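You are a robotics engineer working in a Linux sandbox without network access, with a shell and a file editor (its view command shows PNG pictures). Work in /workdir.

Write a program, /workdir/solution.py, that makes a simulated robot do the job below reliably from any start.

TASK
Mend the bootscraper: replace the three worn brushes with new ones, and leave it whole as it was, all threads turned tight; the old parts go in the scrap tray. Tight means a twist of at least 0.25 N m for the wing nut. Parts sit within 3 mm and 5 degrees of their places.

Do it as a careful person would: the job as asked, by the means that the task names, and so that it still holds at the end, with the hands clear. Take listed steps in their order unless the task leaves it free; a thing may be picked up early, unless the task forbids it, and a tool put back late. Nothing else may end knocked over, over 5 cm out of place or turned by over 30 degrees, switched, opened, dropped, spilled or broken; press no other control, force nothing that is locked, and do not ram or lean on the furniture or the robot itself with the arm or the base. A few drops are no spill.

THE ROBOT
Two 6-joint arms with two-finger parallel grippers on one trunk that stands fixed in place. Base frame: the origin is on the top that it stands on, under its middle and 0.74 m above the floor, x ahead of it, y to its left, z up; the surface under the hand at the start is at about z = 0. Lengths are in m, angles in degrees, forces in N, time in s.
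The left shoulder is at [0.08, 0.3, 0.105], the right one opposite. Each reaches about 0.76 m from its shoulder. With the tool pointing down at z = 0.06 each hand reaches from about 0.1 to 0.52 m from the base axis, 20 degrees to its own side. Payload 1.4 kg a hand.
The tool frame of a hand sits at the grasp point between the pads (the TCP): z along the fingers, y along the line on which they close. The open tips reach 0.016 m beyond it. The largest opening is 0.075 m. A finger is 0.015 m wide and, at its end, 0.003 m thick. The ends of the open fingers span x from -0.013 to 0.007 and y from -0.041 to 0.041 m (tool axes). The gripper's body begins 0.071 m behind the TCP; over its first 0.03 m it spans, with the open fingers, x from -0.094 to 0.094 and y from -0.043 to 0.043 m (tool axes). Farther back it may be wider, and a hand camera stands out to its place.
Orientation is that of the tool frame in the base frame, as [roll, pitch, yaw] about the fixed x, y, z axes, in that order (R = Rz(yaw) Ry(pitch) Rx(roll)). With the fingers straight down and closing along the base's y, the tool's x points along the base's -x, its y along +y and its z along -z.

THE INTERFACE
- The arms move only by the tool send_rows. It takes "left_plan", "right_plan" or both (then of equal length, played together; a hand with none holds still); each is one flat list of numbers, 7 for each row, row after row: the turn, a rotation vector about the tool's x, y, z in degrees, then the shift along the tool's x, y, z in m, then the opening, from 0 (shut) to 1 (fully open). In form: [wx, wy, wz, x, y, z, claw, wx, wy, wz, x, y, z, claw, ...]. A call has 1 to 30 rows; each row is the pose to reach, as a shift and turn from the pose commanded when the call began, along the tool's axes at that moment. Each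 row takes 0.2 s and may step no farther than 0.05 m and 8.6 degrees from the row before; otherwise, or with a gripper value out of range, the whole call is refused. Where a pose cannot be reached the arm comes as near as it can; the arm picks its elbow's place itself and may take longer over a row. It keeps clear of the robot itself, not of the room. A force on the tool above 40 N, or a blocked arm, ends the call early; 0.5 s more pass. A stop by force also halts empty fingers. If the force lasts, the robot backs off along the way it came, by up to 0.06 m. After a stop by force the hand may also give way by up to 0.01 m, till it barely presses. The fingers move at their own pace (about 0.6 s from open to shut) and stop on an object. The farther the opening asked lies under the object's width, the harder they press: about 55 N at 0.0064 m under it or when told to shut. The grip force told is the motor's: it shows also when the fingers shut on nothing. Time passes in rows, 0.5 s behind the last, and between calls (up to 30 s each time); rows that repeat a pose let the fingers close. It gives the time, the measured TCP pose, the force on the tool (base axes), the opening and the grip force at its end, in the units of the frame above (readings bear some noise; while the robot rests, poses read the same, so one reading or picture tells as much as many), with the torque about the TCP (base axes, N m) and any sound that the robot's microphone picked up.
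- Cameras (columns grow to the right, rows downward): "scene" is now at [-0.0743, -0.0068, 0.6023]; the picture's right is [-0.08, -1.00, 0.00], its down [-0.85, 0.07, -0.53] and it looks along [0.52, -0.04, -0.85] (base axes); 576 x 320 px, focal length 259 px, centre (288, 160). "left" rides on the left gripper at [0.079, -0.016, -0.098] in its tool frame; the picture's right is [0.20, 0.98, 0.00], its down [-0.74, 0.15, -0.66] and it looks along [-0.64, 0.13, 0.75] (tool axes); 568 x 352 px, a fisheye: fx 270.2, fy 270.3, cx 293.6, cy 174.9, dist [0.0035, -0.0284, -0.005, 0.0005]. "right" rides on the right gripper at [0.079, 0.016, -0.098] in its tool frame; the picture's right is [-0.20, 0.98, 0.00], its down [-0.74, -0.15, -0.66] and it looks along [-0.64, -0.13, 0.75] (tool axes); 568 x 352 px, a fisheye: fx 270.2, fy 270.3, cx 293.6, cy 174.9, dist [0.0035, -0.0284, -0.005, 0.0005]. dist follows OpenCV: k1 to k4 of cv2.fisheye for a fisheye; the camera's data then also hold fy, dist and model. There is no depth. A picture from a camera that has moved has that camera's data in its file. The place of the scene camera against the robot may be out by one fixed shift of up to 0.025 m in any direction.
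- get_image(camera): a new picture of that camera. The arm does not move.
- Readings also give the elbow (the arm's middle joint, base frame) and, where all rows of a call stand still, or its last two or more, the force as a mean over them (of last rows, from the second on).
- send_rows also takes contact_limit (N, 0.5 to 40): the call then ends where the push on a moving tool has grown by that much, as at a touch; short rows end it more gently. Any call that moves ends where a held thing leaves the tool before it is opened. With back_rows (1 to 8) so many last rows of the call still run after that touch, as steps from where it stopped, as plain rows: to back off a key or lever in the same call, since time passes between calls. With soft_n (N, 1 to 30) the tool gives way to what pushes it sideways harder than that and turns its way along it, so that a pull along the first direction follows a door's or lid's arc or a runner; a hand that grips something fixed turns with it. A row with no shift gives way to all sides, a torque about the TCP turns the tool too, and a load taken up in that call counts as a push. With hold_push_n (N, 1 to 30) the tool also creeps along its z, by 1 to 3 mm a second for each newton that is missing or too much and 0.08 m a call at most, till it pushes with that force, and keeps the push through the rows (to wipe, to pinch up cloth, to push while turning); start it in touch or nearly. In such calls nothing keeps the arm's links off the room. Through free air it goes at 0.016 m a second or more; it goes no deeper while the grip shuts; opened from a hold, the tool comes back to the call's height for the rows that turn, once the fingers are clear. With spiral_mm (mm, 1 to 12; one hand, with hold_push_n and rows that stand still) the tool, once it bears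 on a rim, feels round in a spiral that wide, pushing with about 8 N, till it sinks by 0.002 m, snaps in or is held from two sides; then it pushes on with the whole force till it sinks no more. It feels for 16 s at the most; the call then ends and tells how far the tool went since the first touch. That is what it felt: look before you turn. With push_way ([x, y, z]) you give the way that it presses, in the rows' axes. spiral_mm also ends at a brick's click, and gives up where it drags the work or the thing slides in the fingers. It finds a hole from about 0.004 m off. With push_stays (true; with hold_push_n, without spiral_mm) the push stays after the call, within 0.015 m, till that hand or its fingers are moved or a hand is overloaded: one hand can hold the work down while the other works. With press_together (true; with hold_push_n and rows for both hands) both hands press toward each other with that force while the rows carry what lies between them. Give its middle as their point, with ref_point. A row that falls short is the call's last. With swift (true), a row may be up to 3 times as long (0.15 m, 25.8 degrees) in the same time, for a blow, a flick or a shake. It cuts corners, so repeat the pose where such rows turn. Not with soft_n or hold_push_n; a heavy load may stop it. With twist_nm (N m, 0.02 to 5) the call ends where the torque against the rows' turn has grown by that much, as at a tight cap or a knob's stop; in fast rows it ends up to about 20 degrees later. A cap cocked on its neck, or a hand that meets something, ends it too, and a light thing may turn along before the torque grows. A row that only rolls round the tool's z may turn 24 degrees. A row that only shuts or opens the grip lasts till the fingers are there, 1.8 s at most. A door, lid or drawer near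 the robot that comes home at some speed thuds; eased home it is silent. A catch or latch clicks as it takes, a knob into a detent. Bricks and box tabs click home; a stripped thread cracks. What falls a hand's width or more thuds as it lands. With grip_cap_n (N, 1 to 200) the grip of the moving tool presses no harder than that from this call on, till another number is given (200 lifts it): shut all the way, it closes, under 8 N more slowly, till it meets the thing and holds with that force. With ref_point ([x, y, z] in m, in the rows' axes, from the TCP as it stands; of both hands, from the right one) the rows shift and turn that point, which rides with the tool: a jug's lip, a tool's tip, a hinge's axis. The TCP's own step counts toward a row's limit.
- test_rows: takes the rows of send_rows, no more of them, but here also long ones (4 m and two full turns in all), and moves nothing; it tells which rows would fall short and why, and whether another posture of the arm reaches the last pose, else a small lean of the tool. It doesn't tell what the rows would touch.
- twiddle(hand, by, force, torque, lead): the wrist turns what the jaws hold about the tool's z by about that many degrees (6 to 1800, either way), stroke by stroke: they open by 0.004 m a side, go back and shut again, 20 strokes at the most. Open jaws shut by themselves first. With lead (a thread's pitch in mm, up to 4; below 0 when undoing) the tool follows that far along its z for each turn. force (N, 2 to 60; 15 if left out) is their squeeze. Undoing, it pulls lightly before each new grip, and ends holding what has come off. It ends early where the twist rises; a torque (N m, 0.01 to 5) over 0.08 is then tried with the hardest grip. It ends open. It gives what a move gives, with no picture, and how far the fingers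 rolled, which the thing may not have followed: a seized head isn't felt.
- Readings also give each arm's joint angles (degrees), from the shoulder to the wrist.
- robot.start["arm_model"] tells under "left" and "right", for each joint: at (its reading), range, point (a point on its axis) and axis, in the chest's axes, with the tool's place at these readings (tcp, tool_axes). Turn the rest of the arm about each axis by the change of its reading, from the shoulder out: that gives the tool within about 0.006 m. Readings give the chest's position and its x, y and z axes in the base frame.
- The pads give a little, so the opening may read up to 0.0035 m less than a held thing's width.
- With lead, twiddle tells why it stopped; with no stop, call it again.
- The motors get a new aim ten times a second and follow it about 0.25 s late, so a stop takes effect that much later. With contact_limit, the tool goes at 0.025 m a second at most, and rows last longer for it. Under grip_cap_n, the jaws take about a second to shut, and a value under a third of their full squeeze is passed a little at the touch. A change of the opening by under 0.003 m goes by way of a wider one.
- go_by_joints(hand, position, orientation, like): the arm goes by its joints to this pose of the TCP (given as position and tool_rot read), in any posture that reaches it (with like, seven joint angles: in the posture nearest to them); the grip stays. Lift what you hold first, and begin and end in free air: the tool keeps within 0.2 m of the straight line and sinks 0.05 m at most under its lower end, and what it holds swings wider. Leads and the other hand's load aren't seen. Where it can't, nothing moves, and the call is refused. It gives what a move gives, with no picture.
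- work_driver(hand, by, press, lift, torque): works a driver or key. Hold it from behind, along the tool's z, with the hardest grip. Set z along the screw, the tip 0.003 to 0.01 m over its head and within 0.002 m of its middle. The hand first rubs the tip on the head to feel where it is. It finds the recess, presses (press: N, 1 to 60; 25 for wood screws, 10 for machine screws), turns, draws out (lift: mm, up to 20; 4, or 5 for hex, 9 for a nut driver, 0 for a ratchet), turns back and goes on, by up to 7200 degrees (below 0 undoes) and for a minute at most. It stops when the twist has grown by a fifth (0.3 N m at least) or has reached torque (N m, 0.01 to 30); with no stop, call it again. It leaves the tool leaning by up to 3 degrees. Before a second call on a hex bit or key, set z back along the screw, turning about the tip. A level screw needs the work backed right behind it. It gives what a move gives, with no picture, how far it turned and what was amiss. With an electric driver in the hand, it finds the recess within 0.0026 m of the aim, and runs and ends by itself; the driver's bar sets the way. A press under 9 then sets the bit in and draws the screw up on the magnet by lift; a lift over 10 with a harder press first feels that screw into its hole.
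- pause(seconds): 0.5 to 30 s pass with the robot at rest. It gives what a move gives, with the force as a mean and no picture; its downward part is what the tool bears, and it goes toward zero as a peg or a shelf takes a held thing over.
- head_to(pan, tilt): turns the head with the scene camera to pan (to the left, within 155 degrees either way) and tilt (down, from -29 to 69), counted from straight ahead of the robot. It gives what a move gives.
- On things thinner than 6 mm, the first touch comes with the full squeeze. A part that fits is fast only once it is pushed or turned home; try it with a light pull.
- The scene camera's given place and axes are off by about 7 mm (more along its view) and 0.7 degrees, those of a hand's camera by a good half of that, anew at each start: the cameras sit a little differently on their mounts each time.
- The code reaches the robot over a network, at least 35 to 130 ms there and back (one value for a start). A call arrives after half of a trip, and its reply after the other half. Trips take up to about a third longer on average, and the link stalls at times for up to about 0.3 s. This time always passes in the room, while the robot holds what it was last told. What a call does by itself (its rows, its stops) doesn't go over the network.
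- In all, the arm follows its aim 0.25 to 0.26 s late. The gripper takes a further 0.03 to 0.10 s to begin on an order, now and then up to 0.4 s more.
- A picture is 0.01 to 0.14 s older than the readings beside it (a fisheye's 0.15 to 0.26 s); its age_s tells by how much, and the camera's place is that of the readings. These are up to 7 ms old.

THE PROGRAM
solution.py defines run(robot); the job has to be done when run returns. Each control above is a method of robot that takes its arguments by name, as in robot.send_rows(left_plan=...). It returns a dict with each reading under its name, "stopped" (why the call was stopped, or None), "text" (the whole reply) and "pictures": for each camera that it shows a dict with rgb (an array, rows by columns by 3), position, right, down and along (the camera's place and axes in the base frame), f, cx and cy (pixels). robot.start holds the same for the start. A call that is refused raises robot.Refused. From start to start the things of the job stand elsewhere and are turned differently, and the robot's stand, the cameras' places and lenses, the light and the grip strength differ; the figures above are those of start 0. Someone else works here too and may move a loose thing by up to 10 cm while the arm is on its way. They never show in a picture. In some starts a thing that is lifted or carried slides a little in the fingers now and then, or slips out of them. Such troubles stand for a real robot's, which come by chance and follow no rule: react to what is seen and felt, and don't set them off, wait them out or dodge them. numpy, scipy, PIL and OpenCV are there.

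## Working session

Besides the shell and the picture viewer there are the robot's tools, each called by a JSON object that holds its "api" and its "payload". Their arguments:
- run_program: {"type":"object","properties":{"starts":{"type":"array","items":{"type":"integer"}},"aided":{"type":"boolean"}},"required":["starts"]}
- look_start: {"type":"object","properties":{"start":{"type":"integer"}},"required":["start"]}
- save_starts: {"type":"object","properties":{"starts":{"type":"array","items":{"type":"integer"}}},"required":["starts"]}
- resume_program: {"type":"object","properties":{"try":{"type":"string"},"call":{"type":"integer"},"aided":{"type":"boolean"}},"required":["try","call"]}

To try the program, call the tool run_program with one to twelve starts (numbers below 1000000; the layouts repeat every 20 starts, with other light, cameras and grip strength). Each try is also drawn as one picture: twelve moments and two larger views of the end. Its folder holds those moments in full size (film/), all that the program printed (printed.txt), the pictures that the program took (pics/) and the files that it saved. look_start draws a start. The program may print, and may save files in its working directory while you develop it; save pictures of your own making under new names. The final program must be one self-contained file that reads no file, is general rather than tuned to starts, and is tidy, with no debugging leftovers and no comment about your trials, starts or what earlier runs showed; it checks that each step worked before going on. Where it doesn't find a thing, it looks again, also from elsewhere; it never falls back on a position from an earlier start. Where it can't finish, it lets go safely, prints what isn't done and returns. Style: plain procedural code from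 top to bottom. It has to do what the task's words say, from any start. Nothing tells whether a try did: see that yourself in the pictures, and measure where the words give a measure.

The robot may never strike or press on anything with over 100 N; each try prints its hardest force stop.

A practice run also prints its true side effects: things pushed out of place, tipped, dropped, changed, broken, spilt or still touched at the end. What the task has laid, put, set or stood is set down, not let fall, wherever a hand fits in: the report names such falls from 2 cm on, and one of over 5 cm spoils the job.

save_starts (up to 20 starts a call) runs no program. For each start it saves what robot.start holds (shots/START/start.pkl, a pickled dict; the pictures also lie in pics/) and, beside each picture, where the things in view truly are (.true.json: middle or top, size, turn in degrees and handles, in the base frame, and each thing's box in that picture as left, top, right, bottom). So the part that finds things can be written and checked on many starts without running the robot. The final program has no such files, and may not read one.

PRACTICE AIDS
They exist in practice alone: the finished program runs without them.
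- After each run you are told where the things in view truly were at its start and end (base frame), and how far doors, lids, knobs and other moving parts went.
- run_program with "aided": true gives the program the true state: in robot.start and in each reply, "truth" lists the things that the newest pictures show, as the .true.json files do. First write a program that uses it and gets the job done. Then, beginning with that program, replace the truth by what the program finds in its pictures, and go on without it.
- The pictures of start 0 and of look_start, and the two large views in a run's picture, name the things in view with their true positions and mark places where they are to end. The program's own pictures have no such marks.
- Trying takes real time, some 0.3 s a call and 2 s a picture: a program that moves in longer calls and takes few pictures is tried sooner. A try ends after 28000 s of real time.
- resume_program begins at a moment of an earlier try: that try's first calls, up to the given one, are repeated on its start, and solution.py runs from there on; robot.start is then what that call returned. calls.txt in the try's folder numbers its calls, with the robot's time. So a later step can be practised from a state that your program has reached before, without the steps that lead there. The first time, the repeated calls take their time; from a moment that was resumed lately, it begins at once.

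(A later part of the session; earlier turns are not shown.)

{"api": "run_program", "payload": {"starts": [23,24,32,35,37,41,47,48], "aided": true}}

```text
start 23: the program ran to its end; ended at 1019 s after 621 calls; force stops 1, the hardest at 40 N; side effects: none; picture: runs/017_start23/film.png
truly, at the start (base frame, m): green sole brush middle [0.134, 0.447, 0.019], turned 106.0 degrees; green sole brush middle [0.359, 0.46, 0.019], turned -93.0 degrees; green sole brush middle [0.516, 0.563, 0.019], turned 129.0 degrees; black side brush middle [0.385, 0.278, 0.054], turned 90.0 degrees; black side brush middle [0.385, 0.107, 0.054], turned -90.0 degrees; wing nut middle [0.385, 0.294, 0.097], turned -90.0 degrees; wing nut middle [0.385, 0.091, 0.097], turned -90.0 degrees; worn brush middle [0.323, 0.192, 0.027], turned -90.0 degrees; worn brush middle [0.385, 0.192, 0.027], turned -90.0 degrees; worn brush middle [0.447, 0.192, 0.027], turned -90.0 degrees; scrap top [0.395, -0.108, 0.004], turned -90.0 degrees; bootscraper base middle [0.385, 0.192, 0.05], turned -90.0 degrees; scrap tray middle [0.395, -0.108, 0.018], turned -90.0 degrees; leaflet middle [0.639, 0.189, 0.133], turned -92.0 degrees; drinks bottle middle [0.38, -0.598, 0.077], turned -90.0 degrees; kit caddy middle [0.28, -0.642, 0.023], turned -90.0 degrees
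truly, at the end (base frame, m): green sole brush middle [0.447, 0.193, 0.027], turned -90.0 degrees; green sole brush middle [0.385, 0.192, 0.027], turned 90.0 degrees; green sole brush middle [0.322, 0.193, 0.027], turned -90.0 degrees; black side brush middle [0.385, 0.279, 0.054], turned 90.0 degrees; black side brush middle [0.385, 0.107, 0.054], turned -90.0 degrees; wing nut middle [0.385, 0.295, 0.097], turned -11.0 degrees; wing nut middle [0.385, 0.091, 0.097], turned -40.0 degrees; worn brush middle [0.396, -0.17, 0.023], turned -180.0 degrees; worn brush middle [0.399, -0.106, 0.023], turned 1.0 degrees; worn brush middle [0.397, -0.049, 0.023], turned 180.0 degrees; scrap top [0.395, -0.108, 0.004], turned -90.0 degrees; scrap tray middle [0.395, -0.108, 0.018], turned -90.0 degrees; table tennis ball middle [0.115, -0.588, 0.028], turned 90.0 degrees; bootscraper base middle [0.385, 0.193, 0.05], turned -90.0 degrees; drinks bottle middle [0.38, -0.598, 0.077], turned -90.0 degrees; kit caddy middle [0.28, -0.642, 0.023], turned -90.0 degrees
Trying again: the fingers did not get down beside the new brush 2
Trying again: the fingers did not get down beside the new brush 2
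Done: the new brushes are in, both wing nuts are tight, and the worn brushes are in the tray.

start 24: the program ran to its end; ended at 1290 s after 879 calls; force stops 1, the hardest at 40 N; side effects: none; picture: runs/017_start24/film.png
truly, at the start (base frame, m): green sole brush middle [0.244, 0.413, 0.019], turned 123.0 degrees; green sole brush middle [0.405, 0.352, 0.019], turned -87.0 degrees; green sole brush middle [0.552, 0.445, 0.019], turned 90.0 degrees; black side brush middle [0.385, 0.178, 0.054], turned 90.0 degrees; black side brush middle [0.385, 0.007, 0.054], turned -90.0 degrees; wing nut middle [0.385, 0.194, 0.097], turned -90.0 degrees; wing nut middle [0.385, -0.009, 0.097], turned -90.0 degrees; worn brush middle [0.323, 0.092, 0.027], turned -90.0 degrees; worn brush middle [0.385, 0.092, 0.027], turned -90.0 degrees; worn brush middle [0.447, 0.092, 0.027], turned -90.0 degrees; scrap top [0.395, -0.208, 0.004], turned -90.0 degrees; scrap tray middle [0.395, -0.208, 0.018], turned -90.0 degrees; bootscraper base middle [0.385, 0.092, 0.05], turned -90.0 degrees; leaflet middle [0.628, 0.105, 0.133], turned -92.0 degrees; drinks bottle middle [0.38, -0.698, 0.077], turned -90.0 degrees
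truly, at the end (base frame, m): green sole brush middle [0.447, 0.092, 0.027], turned 90.0 degrees; green sole brush middle [0.385, 0.092, 0.027], turned -90.0 degrees; green sole brush middle [0.323, 0.093, 0.027], turned 90.0 degrees; black side brush middle [0.384, 0.178, 0.054], turned 90.0 degrees; black side brush middle [0.385, 0.007, 0.054], turned -90.0 degrees; wing nut middle [0.385, 0.195, 0.097], turned -41.0 degrees; wing nut middle [0.385, -0.009, 0.097], turned -160.0 degrees; worn brush middle [0.401, -0.27, 0.023], turned 178.0 degrees; worn brush middle [0.398, -0.207, 0.023], turned 180.0 degrees; worn brush middle [0.414, -0.142, 0.039], turned 179.0 degrees; scrap top [0.395, -0.207, 0.004], turned -90.0 degrees; scrap tray middle [0.395, -0.207, 0.018], turned -90.0 degrees; table tennis ball middle [0.115, -0.688, 0.028], turned 90.0 degrees; drinks bottle middle [0.38, -0.698, 0.077], turned -90.0 degrees; bootscraper base middle [0.385, 0.093, 0.05], turned -90.0 degrees; kit caddy middle [0.28, -0.742, 0.023], turned -90.0 degrees
Trying again: the worn brush 1 has shifted in the fingers
Trying again: the worn brush 1 has shifted in the fingers
Trying again: the fingers did not get down beside the worn brush 2
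Trying again: the fingers did not get down beside the new brush 3
Trying again: the fingers did not get down beside the right wing nut
Done: the new brushes are in, both wing nuts are tight, and the worn brushes are in the tray.

start 32: the program ran to its end; ended at 1071 s after 701 calls; force stops 0; side effects: none; picture: runs/017_start32/film.png
truly, at the start (base frame, m): green sole brush middle [0.276, 0.435, 0.019], turned 142.0 degrees; green sole brush middle [0.405, 0.388, 0.019], turned -91.0 degrees; green sole brush middle [0.529, 0.359, 0.019], turned 59.0 degrees; black side brush middle [0.385, 0.178, 0.054], turned 90.0 degrees; black side brush middle [0.385, 0.007, 0.054], turned -90.0 degrees; wing nut middle [0.385, 0.194, 0.097], turned -90.0 degrees; wing nut middle [0.385, -0.009, 0.097], turned -90.0 degrees; worn brush middle [0.323, 0.092, 0.027], turned -90.0 degrees; worn brush middle [0.385, 0.092, 0.027], turned -90.0 degrees; worn brush middle [0.447, 0.092, 0.027], turned -90.0 degrees; scrap top [0.395, -0.208, 0.004], turned -90.0 degrees; scrap tray middle [0.395, -0.208, 0.018], turned -90.0 degrees; bootscraper base middle [0.385, 0.092, 0.05], turned -90.0 degrees; leaflet middle [0.641, 0.016, 0.133], turned -88.0 degrees; drinks bottle middle [0.38, -0.698, 0.077], turned -90.0 degrees
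truly, at the end (base frame, m): green sole brush middle [0.447, 0.092, 0.027], turned 90.0 degrees; green sole brush middle [0.385, 0.093, 0.027], turned -90.0 degrees; green sole brush middle [0.323, 0.093, 0.027], turned -90.0 degrees; black side brush middle [0.385, 0.179, 0.054], turned 90.0 degrees; black side brush middle [0.385, 0.007, 0.054], turned -90.0 degrees; wing nut middle [0.385, 0.195, 0.097], turned -25.0 degrees; wing nut middle [0.385, -0.009, 0.097], turned -171.0 degrees; worn brush middle [0.383, -0.275, 0.023], turned 179.0 degrees; worn brush middle [0.4, -0.211, 0.023], turned 180.0 degrees; worn brush middle [0.415, -0.144, 0.039], turned 180.0 degrees; scrap top [0.395, -0.208, 0.004], turned -90.0 degrees; scrap tray middle [0.395, -0.208, 0.018], turned -90.0 degrees; table tennis ball middle [0.115, -0.688, 0.028], turned 90.0 degrees; drinks bottle middle [0.38, -0.698, 0.077], turned -90.0 degrees; kit caddy middle [0.28, -0.742, 0.023], turned -90.0 degrees; table tennis ball middle [0.115, -0.758, 0.028], turned 90.0 degrees
Trying again: the base was not at its place
Trying again: the base was not at its place
Trying again: the base was not at its place
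Trying again: the base was not at its place
Trying again: the left wing nut was not at its place
Done: the new brushes are in, both wing nuts are tight, and the worn brushes are in the tray.

start 35: the program ran to its end; ended at 328 s after 196 calls; force stops 0; side effects: none; picture: runs/017_start35/film.png
truly, at the start (base frame, m): green sole brush middle [0.188, 0.234, 0.019], turned -75.0 degrees; green sole brush middle [0.358, 0.104, 0.019], turned 7.0 degrees; green sole brush middle [0.572, 0.198, 0.019], turned -43.0 degrees; black side brush middle [0.335, -0.022, 0.054], turned 90.0 degrees; black side brush middle [0.335, -0.193, 0.054], turned -90.0 degrees; wing nut middle [0.335, -0.006, 0.097], turned -90.0 degrees; wing nut middle [0.335, -0.209, 0.097], turned -90.0 degrees; worn brush middle [0.273, -0.108, 0.027], turned -90.0 degrees; worn brush middle [0.335, -0.108, 0.027], turned -90.0 degrees; worn brush middle [0.397, -0.108, 0.027], turned -90.0 degrees; scrap top [0.345, -0.408, 0.004], turned -90.0 degrees; scrap tray middle [0.345, -0.408, 0.018], turned -90.0 degrees; leaflet middle [0.576, -0.228, 0.133], turned -92.0 degrees; bootscraper base middle [0.335, -0.108, 0.05], turned -90.0 degrees
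truly, at the end (base frame, m): green sole brush middle [0.188, 0.234, 0.019], turned -75.0 degrees; green sole brush middle [0.358, 0.104, 0.019], turned 7.0 degrees; green sole brush middle [0.572, 0.198, 0.019], turned -43.0 degrees; black side brush middle [0.335, -0.022, 0.054], turned 90.0 degrees; black side brush middle [0.1, -0.566, 0.032], turned 90.0 degrees; wing nut middle [0.335, -0.006, 0.097], turned -90.0 degrees; wing nut middle [0.044, -0.47, 0.011], turned -3.0 degrees; worn brush middle [0.273, -0.108, 0.027], turned -90.0 degrees; worn brush middle [0.335, -0.108, 0.027], turned -90.0 degrees; worn brush middle [0.397, -0.108, 0.027], turned -90.0 degrees; scrap top [0.345, -0.408, 0.004], turned -90.0 degrees; scrap tray middle [0.345, -0.408, 0.018], turned -90.0 degrees; bootscraper base middle [0.335, -0.108, 0.05], turned -90.0 degrees; leaflet middle [0.576, -0.228, 0.133], turned -92.0 degrees
Trying again: the base has been moved
Trying again: the base has been moved
Trying again: the base has been moved
Trying again: the base has been moved
Trying again: the base has been moved
Trying again: the base has been moved
Trying again: the base has been moved
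Trying again: the left wing nut cannot be gripped on its stud
Stopped, because the left wing nut could not be undone. Not done: the new brush 1 is not on the base; the new brush 2 is not on the base; the new brush 3 is not on the base; the worn brush 1 is not in the tray; the worn brush 2 is not in the tray; the worn brush 3 is not in the tray; the right side brush is not on the base; the left wing nut is not tightened; the right wing nut is not tightened.

start 37: the program ran to its end; ended at 1015 s after 633 calls; force stops 0; side effects: none; picture: runs/017_start37/film.png
truly, at the start (base frame, m): green sole brush middle [0.164, 0.212, 0.019], turned 80.0 degrees; green sole brush middle [0.382, 0.364, 0.019], turned 83.0 degrees; green sole brush middle [0.55, 0.295, 0.019], turned 132.0 degrees; black side brush middle [0.335, 0.028, 0.054], turned 90.0 degrees; black side brush middle [0.335, -0.143, 0.054], turned -90.0 degrees; wing nut middle [0.335, 0.044, 0.097], turned -90.0 degrees; wing nut middle [0.335, -0.159, 0.097], turned -90.0 degrees; worn brush middle [0.273, -0.058, 0.027], turned -90.0 degrees; worn brush middle [0.335, -0.058, 0.027], turned -90.0 degrees; worn brush middle [0.397, -0.058, 0.027], turned -90.0 degrees; scrap top [0.345, -0.358, 0.004], turned -90.0 degrees; scrap tray middle [0.345, -0.358, 0.018], turned -90.0 degrees; bootscraper base middle [0.335, -0.058, 0.05], turned -90.0 degrees; leaflet middle [0.589, -0.057, 0.133], turned -90.0 degrees
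truly, at the end (base frame, m): green sole brush middle [0.397, -0.058, 0.027], turned 90.0 degrees; green sole brush middle [0.335, -0.058, 0.027], turned -90.0 degrees; green sole brush middle [0.273, -0.058, 0.027], turned 90.0 degrees; black side brush middle [0.335, 0.029, 0.054], turned 90.0 degrees; black side brush middle [0.336, -0.144, 0.054], turned -90.0 degrees; wing nut middle [0.335, 0.045, 0.097], turned -55.0 degrees; wing nut middle [0.335, -0.159, 0.097], turned -166.0 degrees; worn brush middle [0.347, -0.418, 0.023], turned -180.0 degrees; worn brush middle [0.348, -0.361, 0.023], turned 179.0 degrees; worn brush middle [0.351, -0.297, 0.023], turned 180.0 degrees; scrap top [0.345, -0.36, 0.004], turned -90.0 degrees; scrap tray middle [0.345, -0.36, 0.018], turned -90.0 degrees; bootscraper base middle [0.335, -0.057, 0.05], turned -90.0 degrees; drinks bottle middle [0.33, -0.848, 0.077], turned -90.0 degrees; table tennis ball middle [0.065, -0.838, 0.028], turned 90.0 degrees
Done: the new brushes are in, both wing nuts are tight, and the worn brushes are in the tray.

start 41: the program ran to its end; ended at 640 s after 451 calls; force stops 0; side effects: bb brush0 is still touched; picture: runs/017_start41/film.png
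truly, at the start (base frame, m): green sole brush middle [0.21, 0.168, 0.019], turned 160.0 degrees; green sole brush middle [0.374, 0.199, 0.019], turned -98.0 degrees; green sole brush middle [0.578, 0.259, 0.019], turned -163.0 degrees; black side brush middle [0.385, -0.022, 0.054], turned 90.0 degrees; black side brush middle [0.385, -0.193, 0.054], turned -90.0 degrees; wing nut middle [0.385, -0.006, 0.097], turned -90.0 degrees; wing nut middle [0.385, -0.209, 0.097], turned -90.0 degrees; worn brush middle [0.323, -0.108, 0.027], turned -90.0 degrees; worn brush middle [0.385, -0.108, 0.027], turned -90.0 degrees; worn brush middle [0.447, -0.108, 0.027], turned -90.0 degrees; scrap top [0.395, -0.408, 0.004], turned -90.0 degrees; scrap tray middle [0.395, -0.408, 0.018], turned -90.0 degrees; bootscraper base middle [0.385, -0.108, 0.05], turned -90.0 degrees; leaflet middle [0.639, -0.126, 0.133], turned -88.0 degrees
truly, at the end (base frame, m): green sole brush middle [0.411, -0.117, 0.09], turned 62.0 degrees; green sole brush middle [0.374, 0.199, 0.019], turned -98.0 degrees; green sole brush middle [0.578, 0.259, 0.019], turned -163.0 degrees; black side brush middle [0.332, -0.612, 0.032], turned 90.0 degrees; black side brush middle [0.099, -0.547, 0.032], turned 90.0 degrees; wing nut middle [0.193, -0.181, 0.011], turned 177.0 degrees; worn brush middle [0.395, -0.473, 0.023], turned 180.0 degrees; worn brush middle [0.4, -0.409, 0.023], turned -180.0 degrees; worn brush middle [0.404, -0.348, 0.023], turned -180.0 degrees; scrap top [0.395, -0.411, 0.004], turned -90.0 degrees; bootscraper base middle [0.385, -0.108, 0.05], turned -90.0 degrees; leaflet middle [0.639, -0.126, 0.133], turned -88.0 degrees; scrap tray middle [0.395, -0.411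, 0.018], turned -90.0 degrees
Trying again: the worn brush 1 has shifted in the fingers
Trying again: the fingers did not get down beside the new brush 1
Trying again: the new brush 1 has been moved
Trying again: the new brush 1 has been moved
Trying again: the new brush 1 has been moved
Trying again: the base was not at its place
Trying again: the right arm was held up on its way
Trying again: the right arm was held up on its way
Trying again: the right arm was held up on its way
Trying again: the right arm was held up on its way
Trying again: the right arm was held up on its way
Trying again: the right arm was held up on its way
Trying again: the right arm was held up on its way
Trying again: the right arm was held up on its way
Trying again: the right arm was held up on its way

start 47: the program ran to its end; ended at 1270 s after 888 calls; force stops 0; side effects: none; picture: runs/017_start47/film.png
truly, at the start (base frame, m): green sole brush middle [0.239, 0.203, 0.019], turned 104.0 degrees; green sole brush middle [0.358, 0.253, 0.019], turned -91.0 degrees; green sole brush middle [0.466, 0.332, 0.019], turned 92.0 degrees; black side brush middle [0.335, 0.028, 0.054], turned 90.0 degrees; black side brush middle [0.335, -0.143, 0.054], turned -90.0 degrees; wing nut middle [0.335, 0.044, 0.097], turned -90.0 degrees; wing nut middle [0.335, -0.159, 0.097], turned -90.0 degrees; worn brush middle [0.273, -0.058, 0.027], turned -90.0 degrees; worn brush middle [0.335, -0.058, 0.027], turned -90.0 degrees; worn brush middle [0.397, -0.058, 0.027], turned -90.0 degrees; scrap top [0.345, -0.358, 0.004], turned -90.0 degrees; scrap tray middle [0.345, -0.358, 0.018], turned -90.0 degrees; bootscraper base middle [0.335, -0.058, 0.05], turned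 -90.0 degrees; leaflet middle [0.59, -0.045, 0.133], turned -92.0 degrees
truly, at the end (base frame, m): green sole brush middle [0.397, -0.058, 0.027], turned 90.0 degrees; green sole brush middle [0.335, -0.057, 0.027], turned -90.0 degrees; green sole brush middle [0.273, -0.057, 0.027], turned 90.0 degrees; black side brush middle [0.335, 0.029, 0.054], turned 90.0 degrees; black side brush middle [0.336, -0.144, 0.054], turned -90.0 degrees; wing nut middle [0.335, 0.044, 0.097], turned -59.0 degrees; wing nut middle [0.335, -0.16, 0.097], turned -169.0 degrees; worn brush middle [0.348, -0.417, 0.023], turned -180.0 degrees; worn brush middle [0.351, -0.36, 0.023], turned 180.0 degrees; worn brush middle [0.353, -0.298, 0.023], turned 180.0 degrees; scrap top [0.345, -0.359, 0.004], turned -90.0 degrees; scrap tray middle [0.345, -0.359, 0.018], turned -90.0 degrees; bootscraper base middle [0.335, -0.058, 0.05], turned -90.0 degrees; table tennis ball middle [0.065, -0.838, 0.028], turned 90.0 degrees; drinks bottle middle [0.33, -0.848, 0.077], turned -90.0 degrees
Trying again: the left side brush slipped out of the fingers
Trying again: the new brush 3 was not at its place
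Trying again: the new brush 3 was not at its place
Done: the new brushes are in, both wing nuts are tight, and the worn brushes are in the tray.

start 48: the program ran to its end; ended at 1643 s after 1076 calls; force stops 0; side effects: none; picture: runs/017_start48/film.png
truly, at the start (base frame, m): green sole brush middle [0.164, 0.496, 0.019], turned 64.0 degrees; green sole brush middle [0.327, 0.456, 0.019], turned -101.0 degrees; green sole brush middle [0.452, 0.489, 0.019], turned -85.0 degrees; black side brush middle [0.385, 0.278, 0.054], turned 90.0 degrees; black side brush middle [0.385, 0.107, 0.054], turned -90.0 degrees; wing nut middle [0.385, 0.294, 0.097], turned -90.0 degrees; wing nut middle [0.385, 0.091, 0.097], turned -90.0 degrees; worn brush middle [0.323, 0.192, 0.027], turned -90.0 degrees; worn brush middle [0.385, 0.192, 0.027], turned -90.0 degrees; worn brush middle [0.447, 0.192, 0.027], turned -90.0 degrees; scrap top [0.395, -0.108, 0.004], turned -90.0 degrees; bootscraper base middle [0.385, 0.192, 0.05], turned -90.0 degrees; scrap tray middle [0.395, -0.108, 0.018], turned -90.0 degrees; leaflet middle [0.627, 0.269, 0.133], turned -91.0 degrees; drinks bottle middle [0.38, -0.598, 0.077], turned -90.0 degrees; kit caddy middle [0.28, -0.642, 0.023], turned -90.0 degrees
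truly, at the end (base frame, m): green sole brush middle [0.444, 0.189, 0.027], turned 86.0 degrees; green sole brush middle [0.382, 0.193, 0.027], turned -94.0 degrees; green sole brush middle [0.32, 0.198, 0.027], turned 86.0 degrees; black side brush middle [0.388, 0.28, 0.054], turned 86.0 degrees; black side brush middle [0.377, 0.108, 0.054], turned -94.0 degrees; wing nut middle [0.389, 0.295, 0.097], turned -12.0 degrees; wing nut middle [0.376, 0.092, 0.097], turned -48.0 degrees; worn brush middle [0.381, -0.159, 0.023], turned -4.0 degrees; worn brush middle [0.397, -0.103, 0.023], turned 0.0 degrees; worn brush middle [0.36, -0.044, 0.041], turned 4.0 degrees; scrap top [0.395, -0.107, 0.004], turned -90.0 degrees; scrap tray middle [0.395, -0.107, 0.018], turned -90.0 degrees; table tennis ball middle [0.115, -0.588, 0.028], turned 90.0 degrees; bootscraper base middle [0.383, 0.194, 0.05], turned -94.0 degrees; drinks bottle middle [0.38, -0.598, 0.077], turned -90.0 degrees; kit caddy middle [0.28, -0.642, 0.023], turned -90.0 degrees
Trying again: the left side brush slipped out of the fingers
Trying again: the right arm was held up on its way
Trying again: the right arm was held up on its way
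Trying again: the base was not at its place
Trying again: the base was not at its place
Trying again: the worn brush 1 has been moved
Trying again: the worn brush 3 has shifted in the fingers
Trying again: the worn brush 3 slipped out of the fingers
Trying again: the new brush 1 did not go down into its place
Trying again: the new brush 1 did not go down into its place
Done: the new brushes are in, both wing nuts are tight, and the worn brushes are in the tray.
```

```bash
cd /workdir; ls; ls dev; wc -l dev/*.py | tail -40
```

```text
dev
pics
runs
shots
solution.py
start0
V.npy
a_geom.py
b_vision.py
build.sh
c_arm.py
c_parts.py
d_track.py
dims.py
e_move.py
ed.py
f_find.py
f_search.py
fits.pkl
fits2.pkl
g_handle.py
h_job.py
kin.py
mkres.py
mock.py
mock2.py
mocks.sh
mont.py
old
ov.py
replay.py
sol.py
t_ask.py
t_b2.py
t_b3.py
t_ba.py
t_ba_collect.py
t_batch.py
t_cal.py
t_cal2.py
t_cal3.py
t_collect.py
t_dbg.py
t_ends.py
t_h2.py
t_hole.py
t_hunch.py
t_lag.py
t_load.py
t_loc.py
t_loc2.py
t_nut.py
t_nutcrop.py
t_nutviews.py
t_rail.py
t_survey.py
t_table.py
t_tint.py
t_tray.py
t_tuft.py
t_up.py
t_way.py
view.py
vis0.py
vis1.py
x1.py
x2.py
x3.py
x4.py
x5.py
x6.py
x7.py
x8.py
x9.py
x_none.py
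z_debug.py
    58 dev/t_batch.py
    41 dev/t_cal.py
     9 dev/t_cal2.py
     6 dev/t_cal3.py
    31 dev/t_collect.py
     9 dev/t_dbg.py
     4 dev/t_ends.py
     5 dev/t_h2.py
    20 dev/t_hole.py
    25 dev/t_hunch.py
    13 dev/t_lag.py
    14 dev/t_load.py
    26 dev/t_loc.py
     7 dev/t_loc2.py
    22 dev/t_nut.py
    14 dev/t_nutcrop.py
    11 dev/t_nutviews.py
     9 dev/t_rail.py
    17 dev/t_survey.py
     9 dev/t_table.py
    11 dev/t_tint.py
    22 dev/t_tray.py
    11 dev/t_tuft.py
    24 dev/t_up.py
     1 dev/t_way.py
    21 dev/view.py
    46 dev/vis0.py
   139 dev/vis1.py
    25 dev/x1.py
    33 dev/x2.py
    49 dev/x3.py
    37 dev/x4.py
     2 dev/x5.py
    30 dev/x6.py
    24 dev/x7.py
    48 dev/x8.py
    20 dev/x9.py
     1 dev/x_none.py
    77 dev/z_debug.py
  5434 total
```

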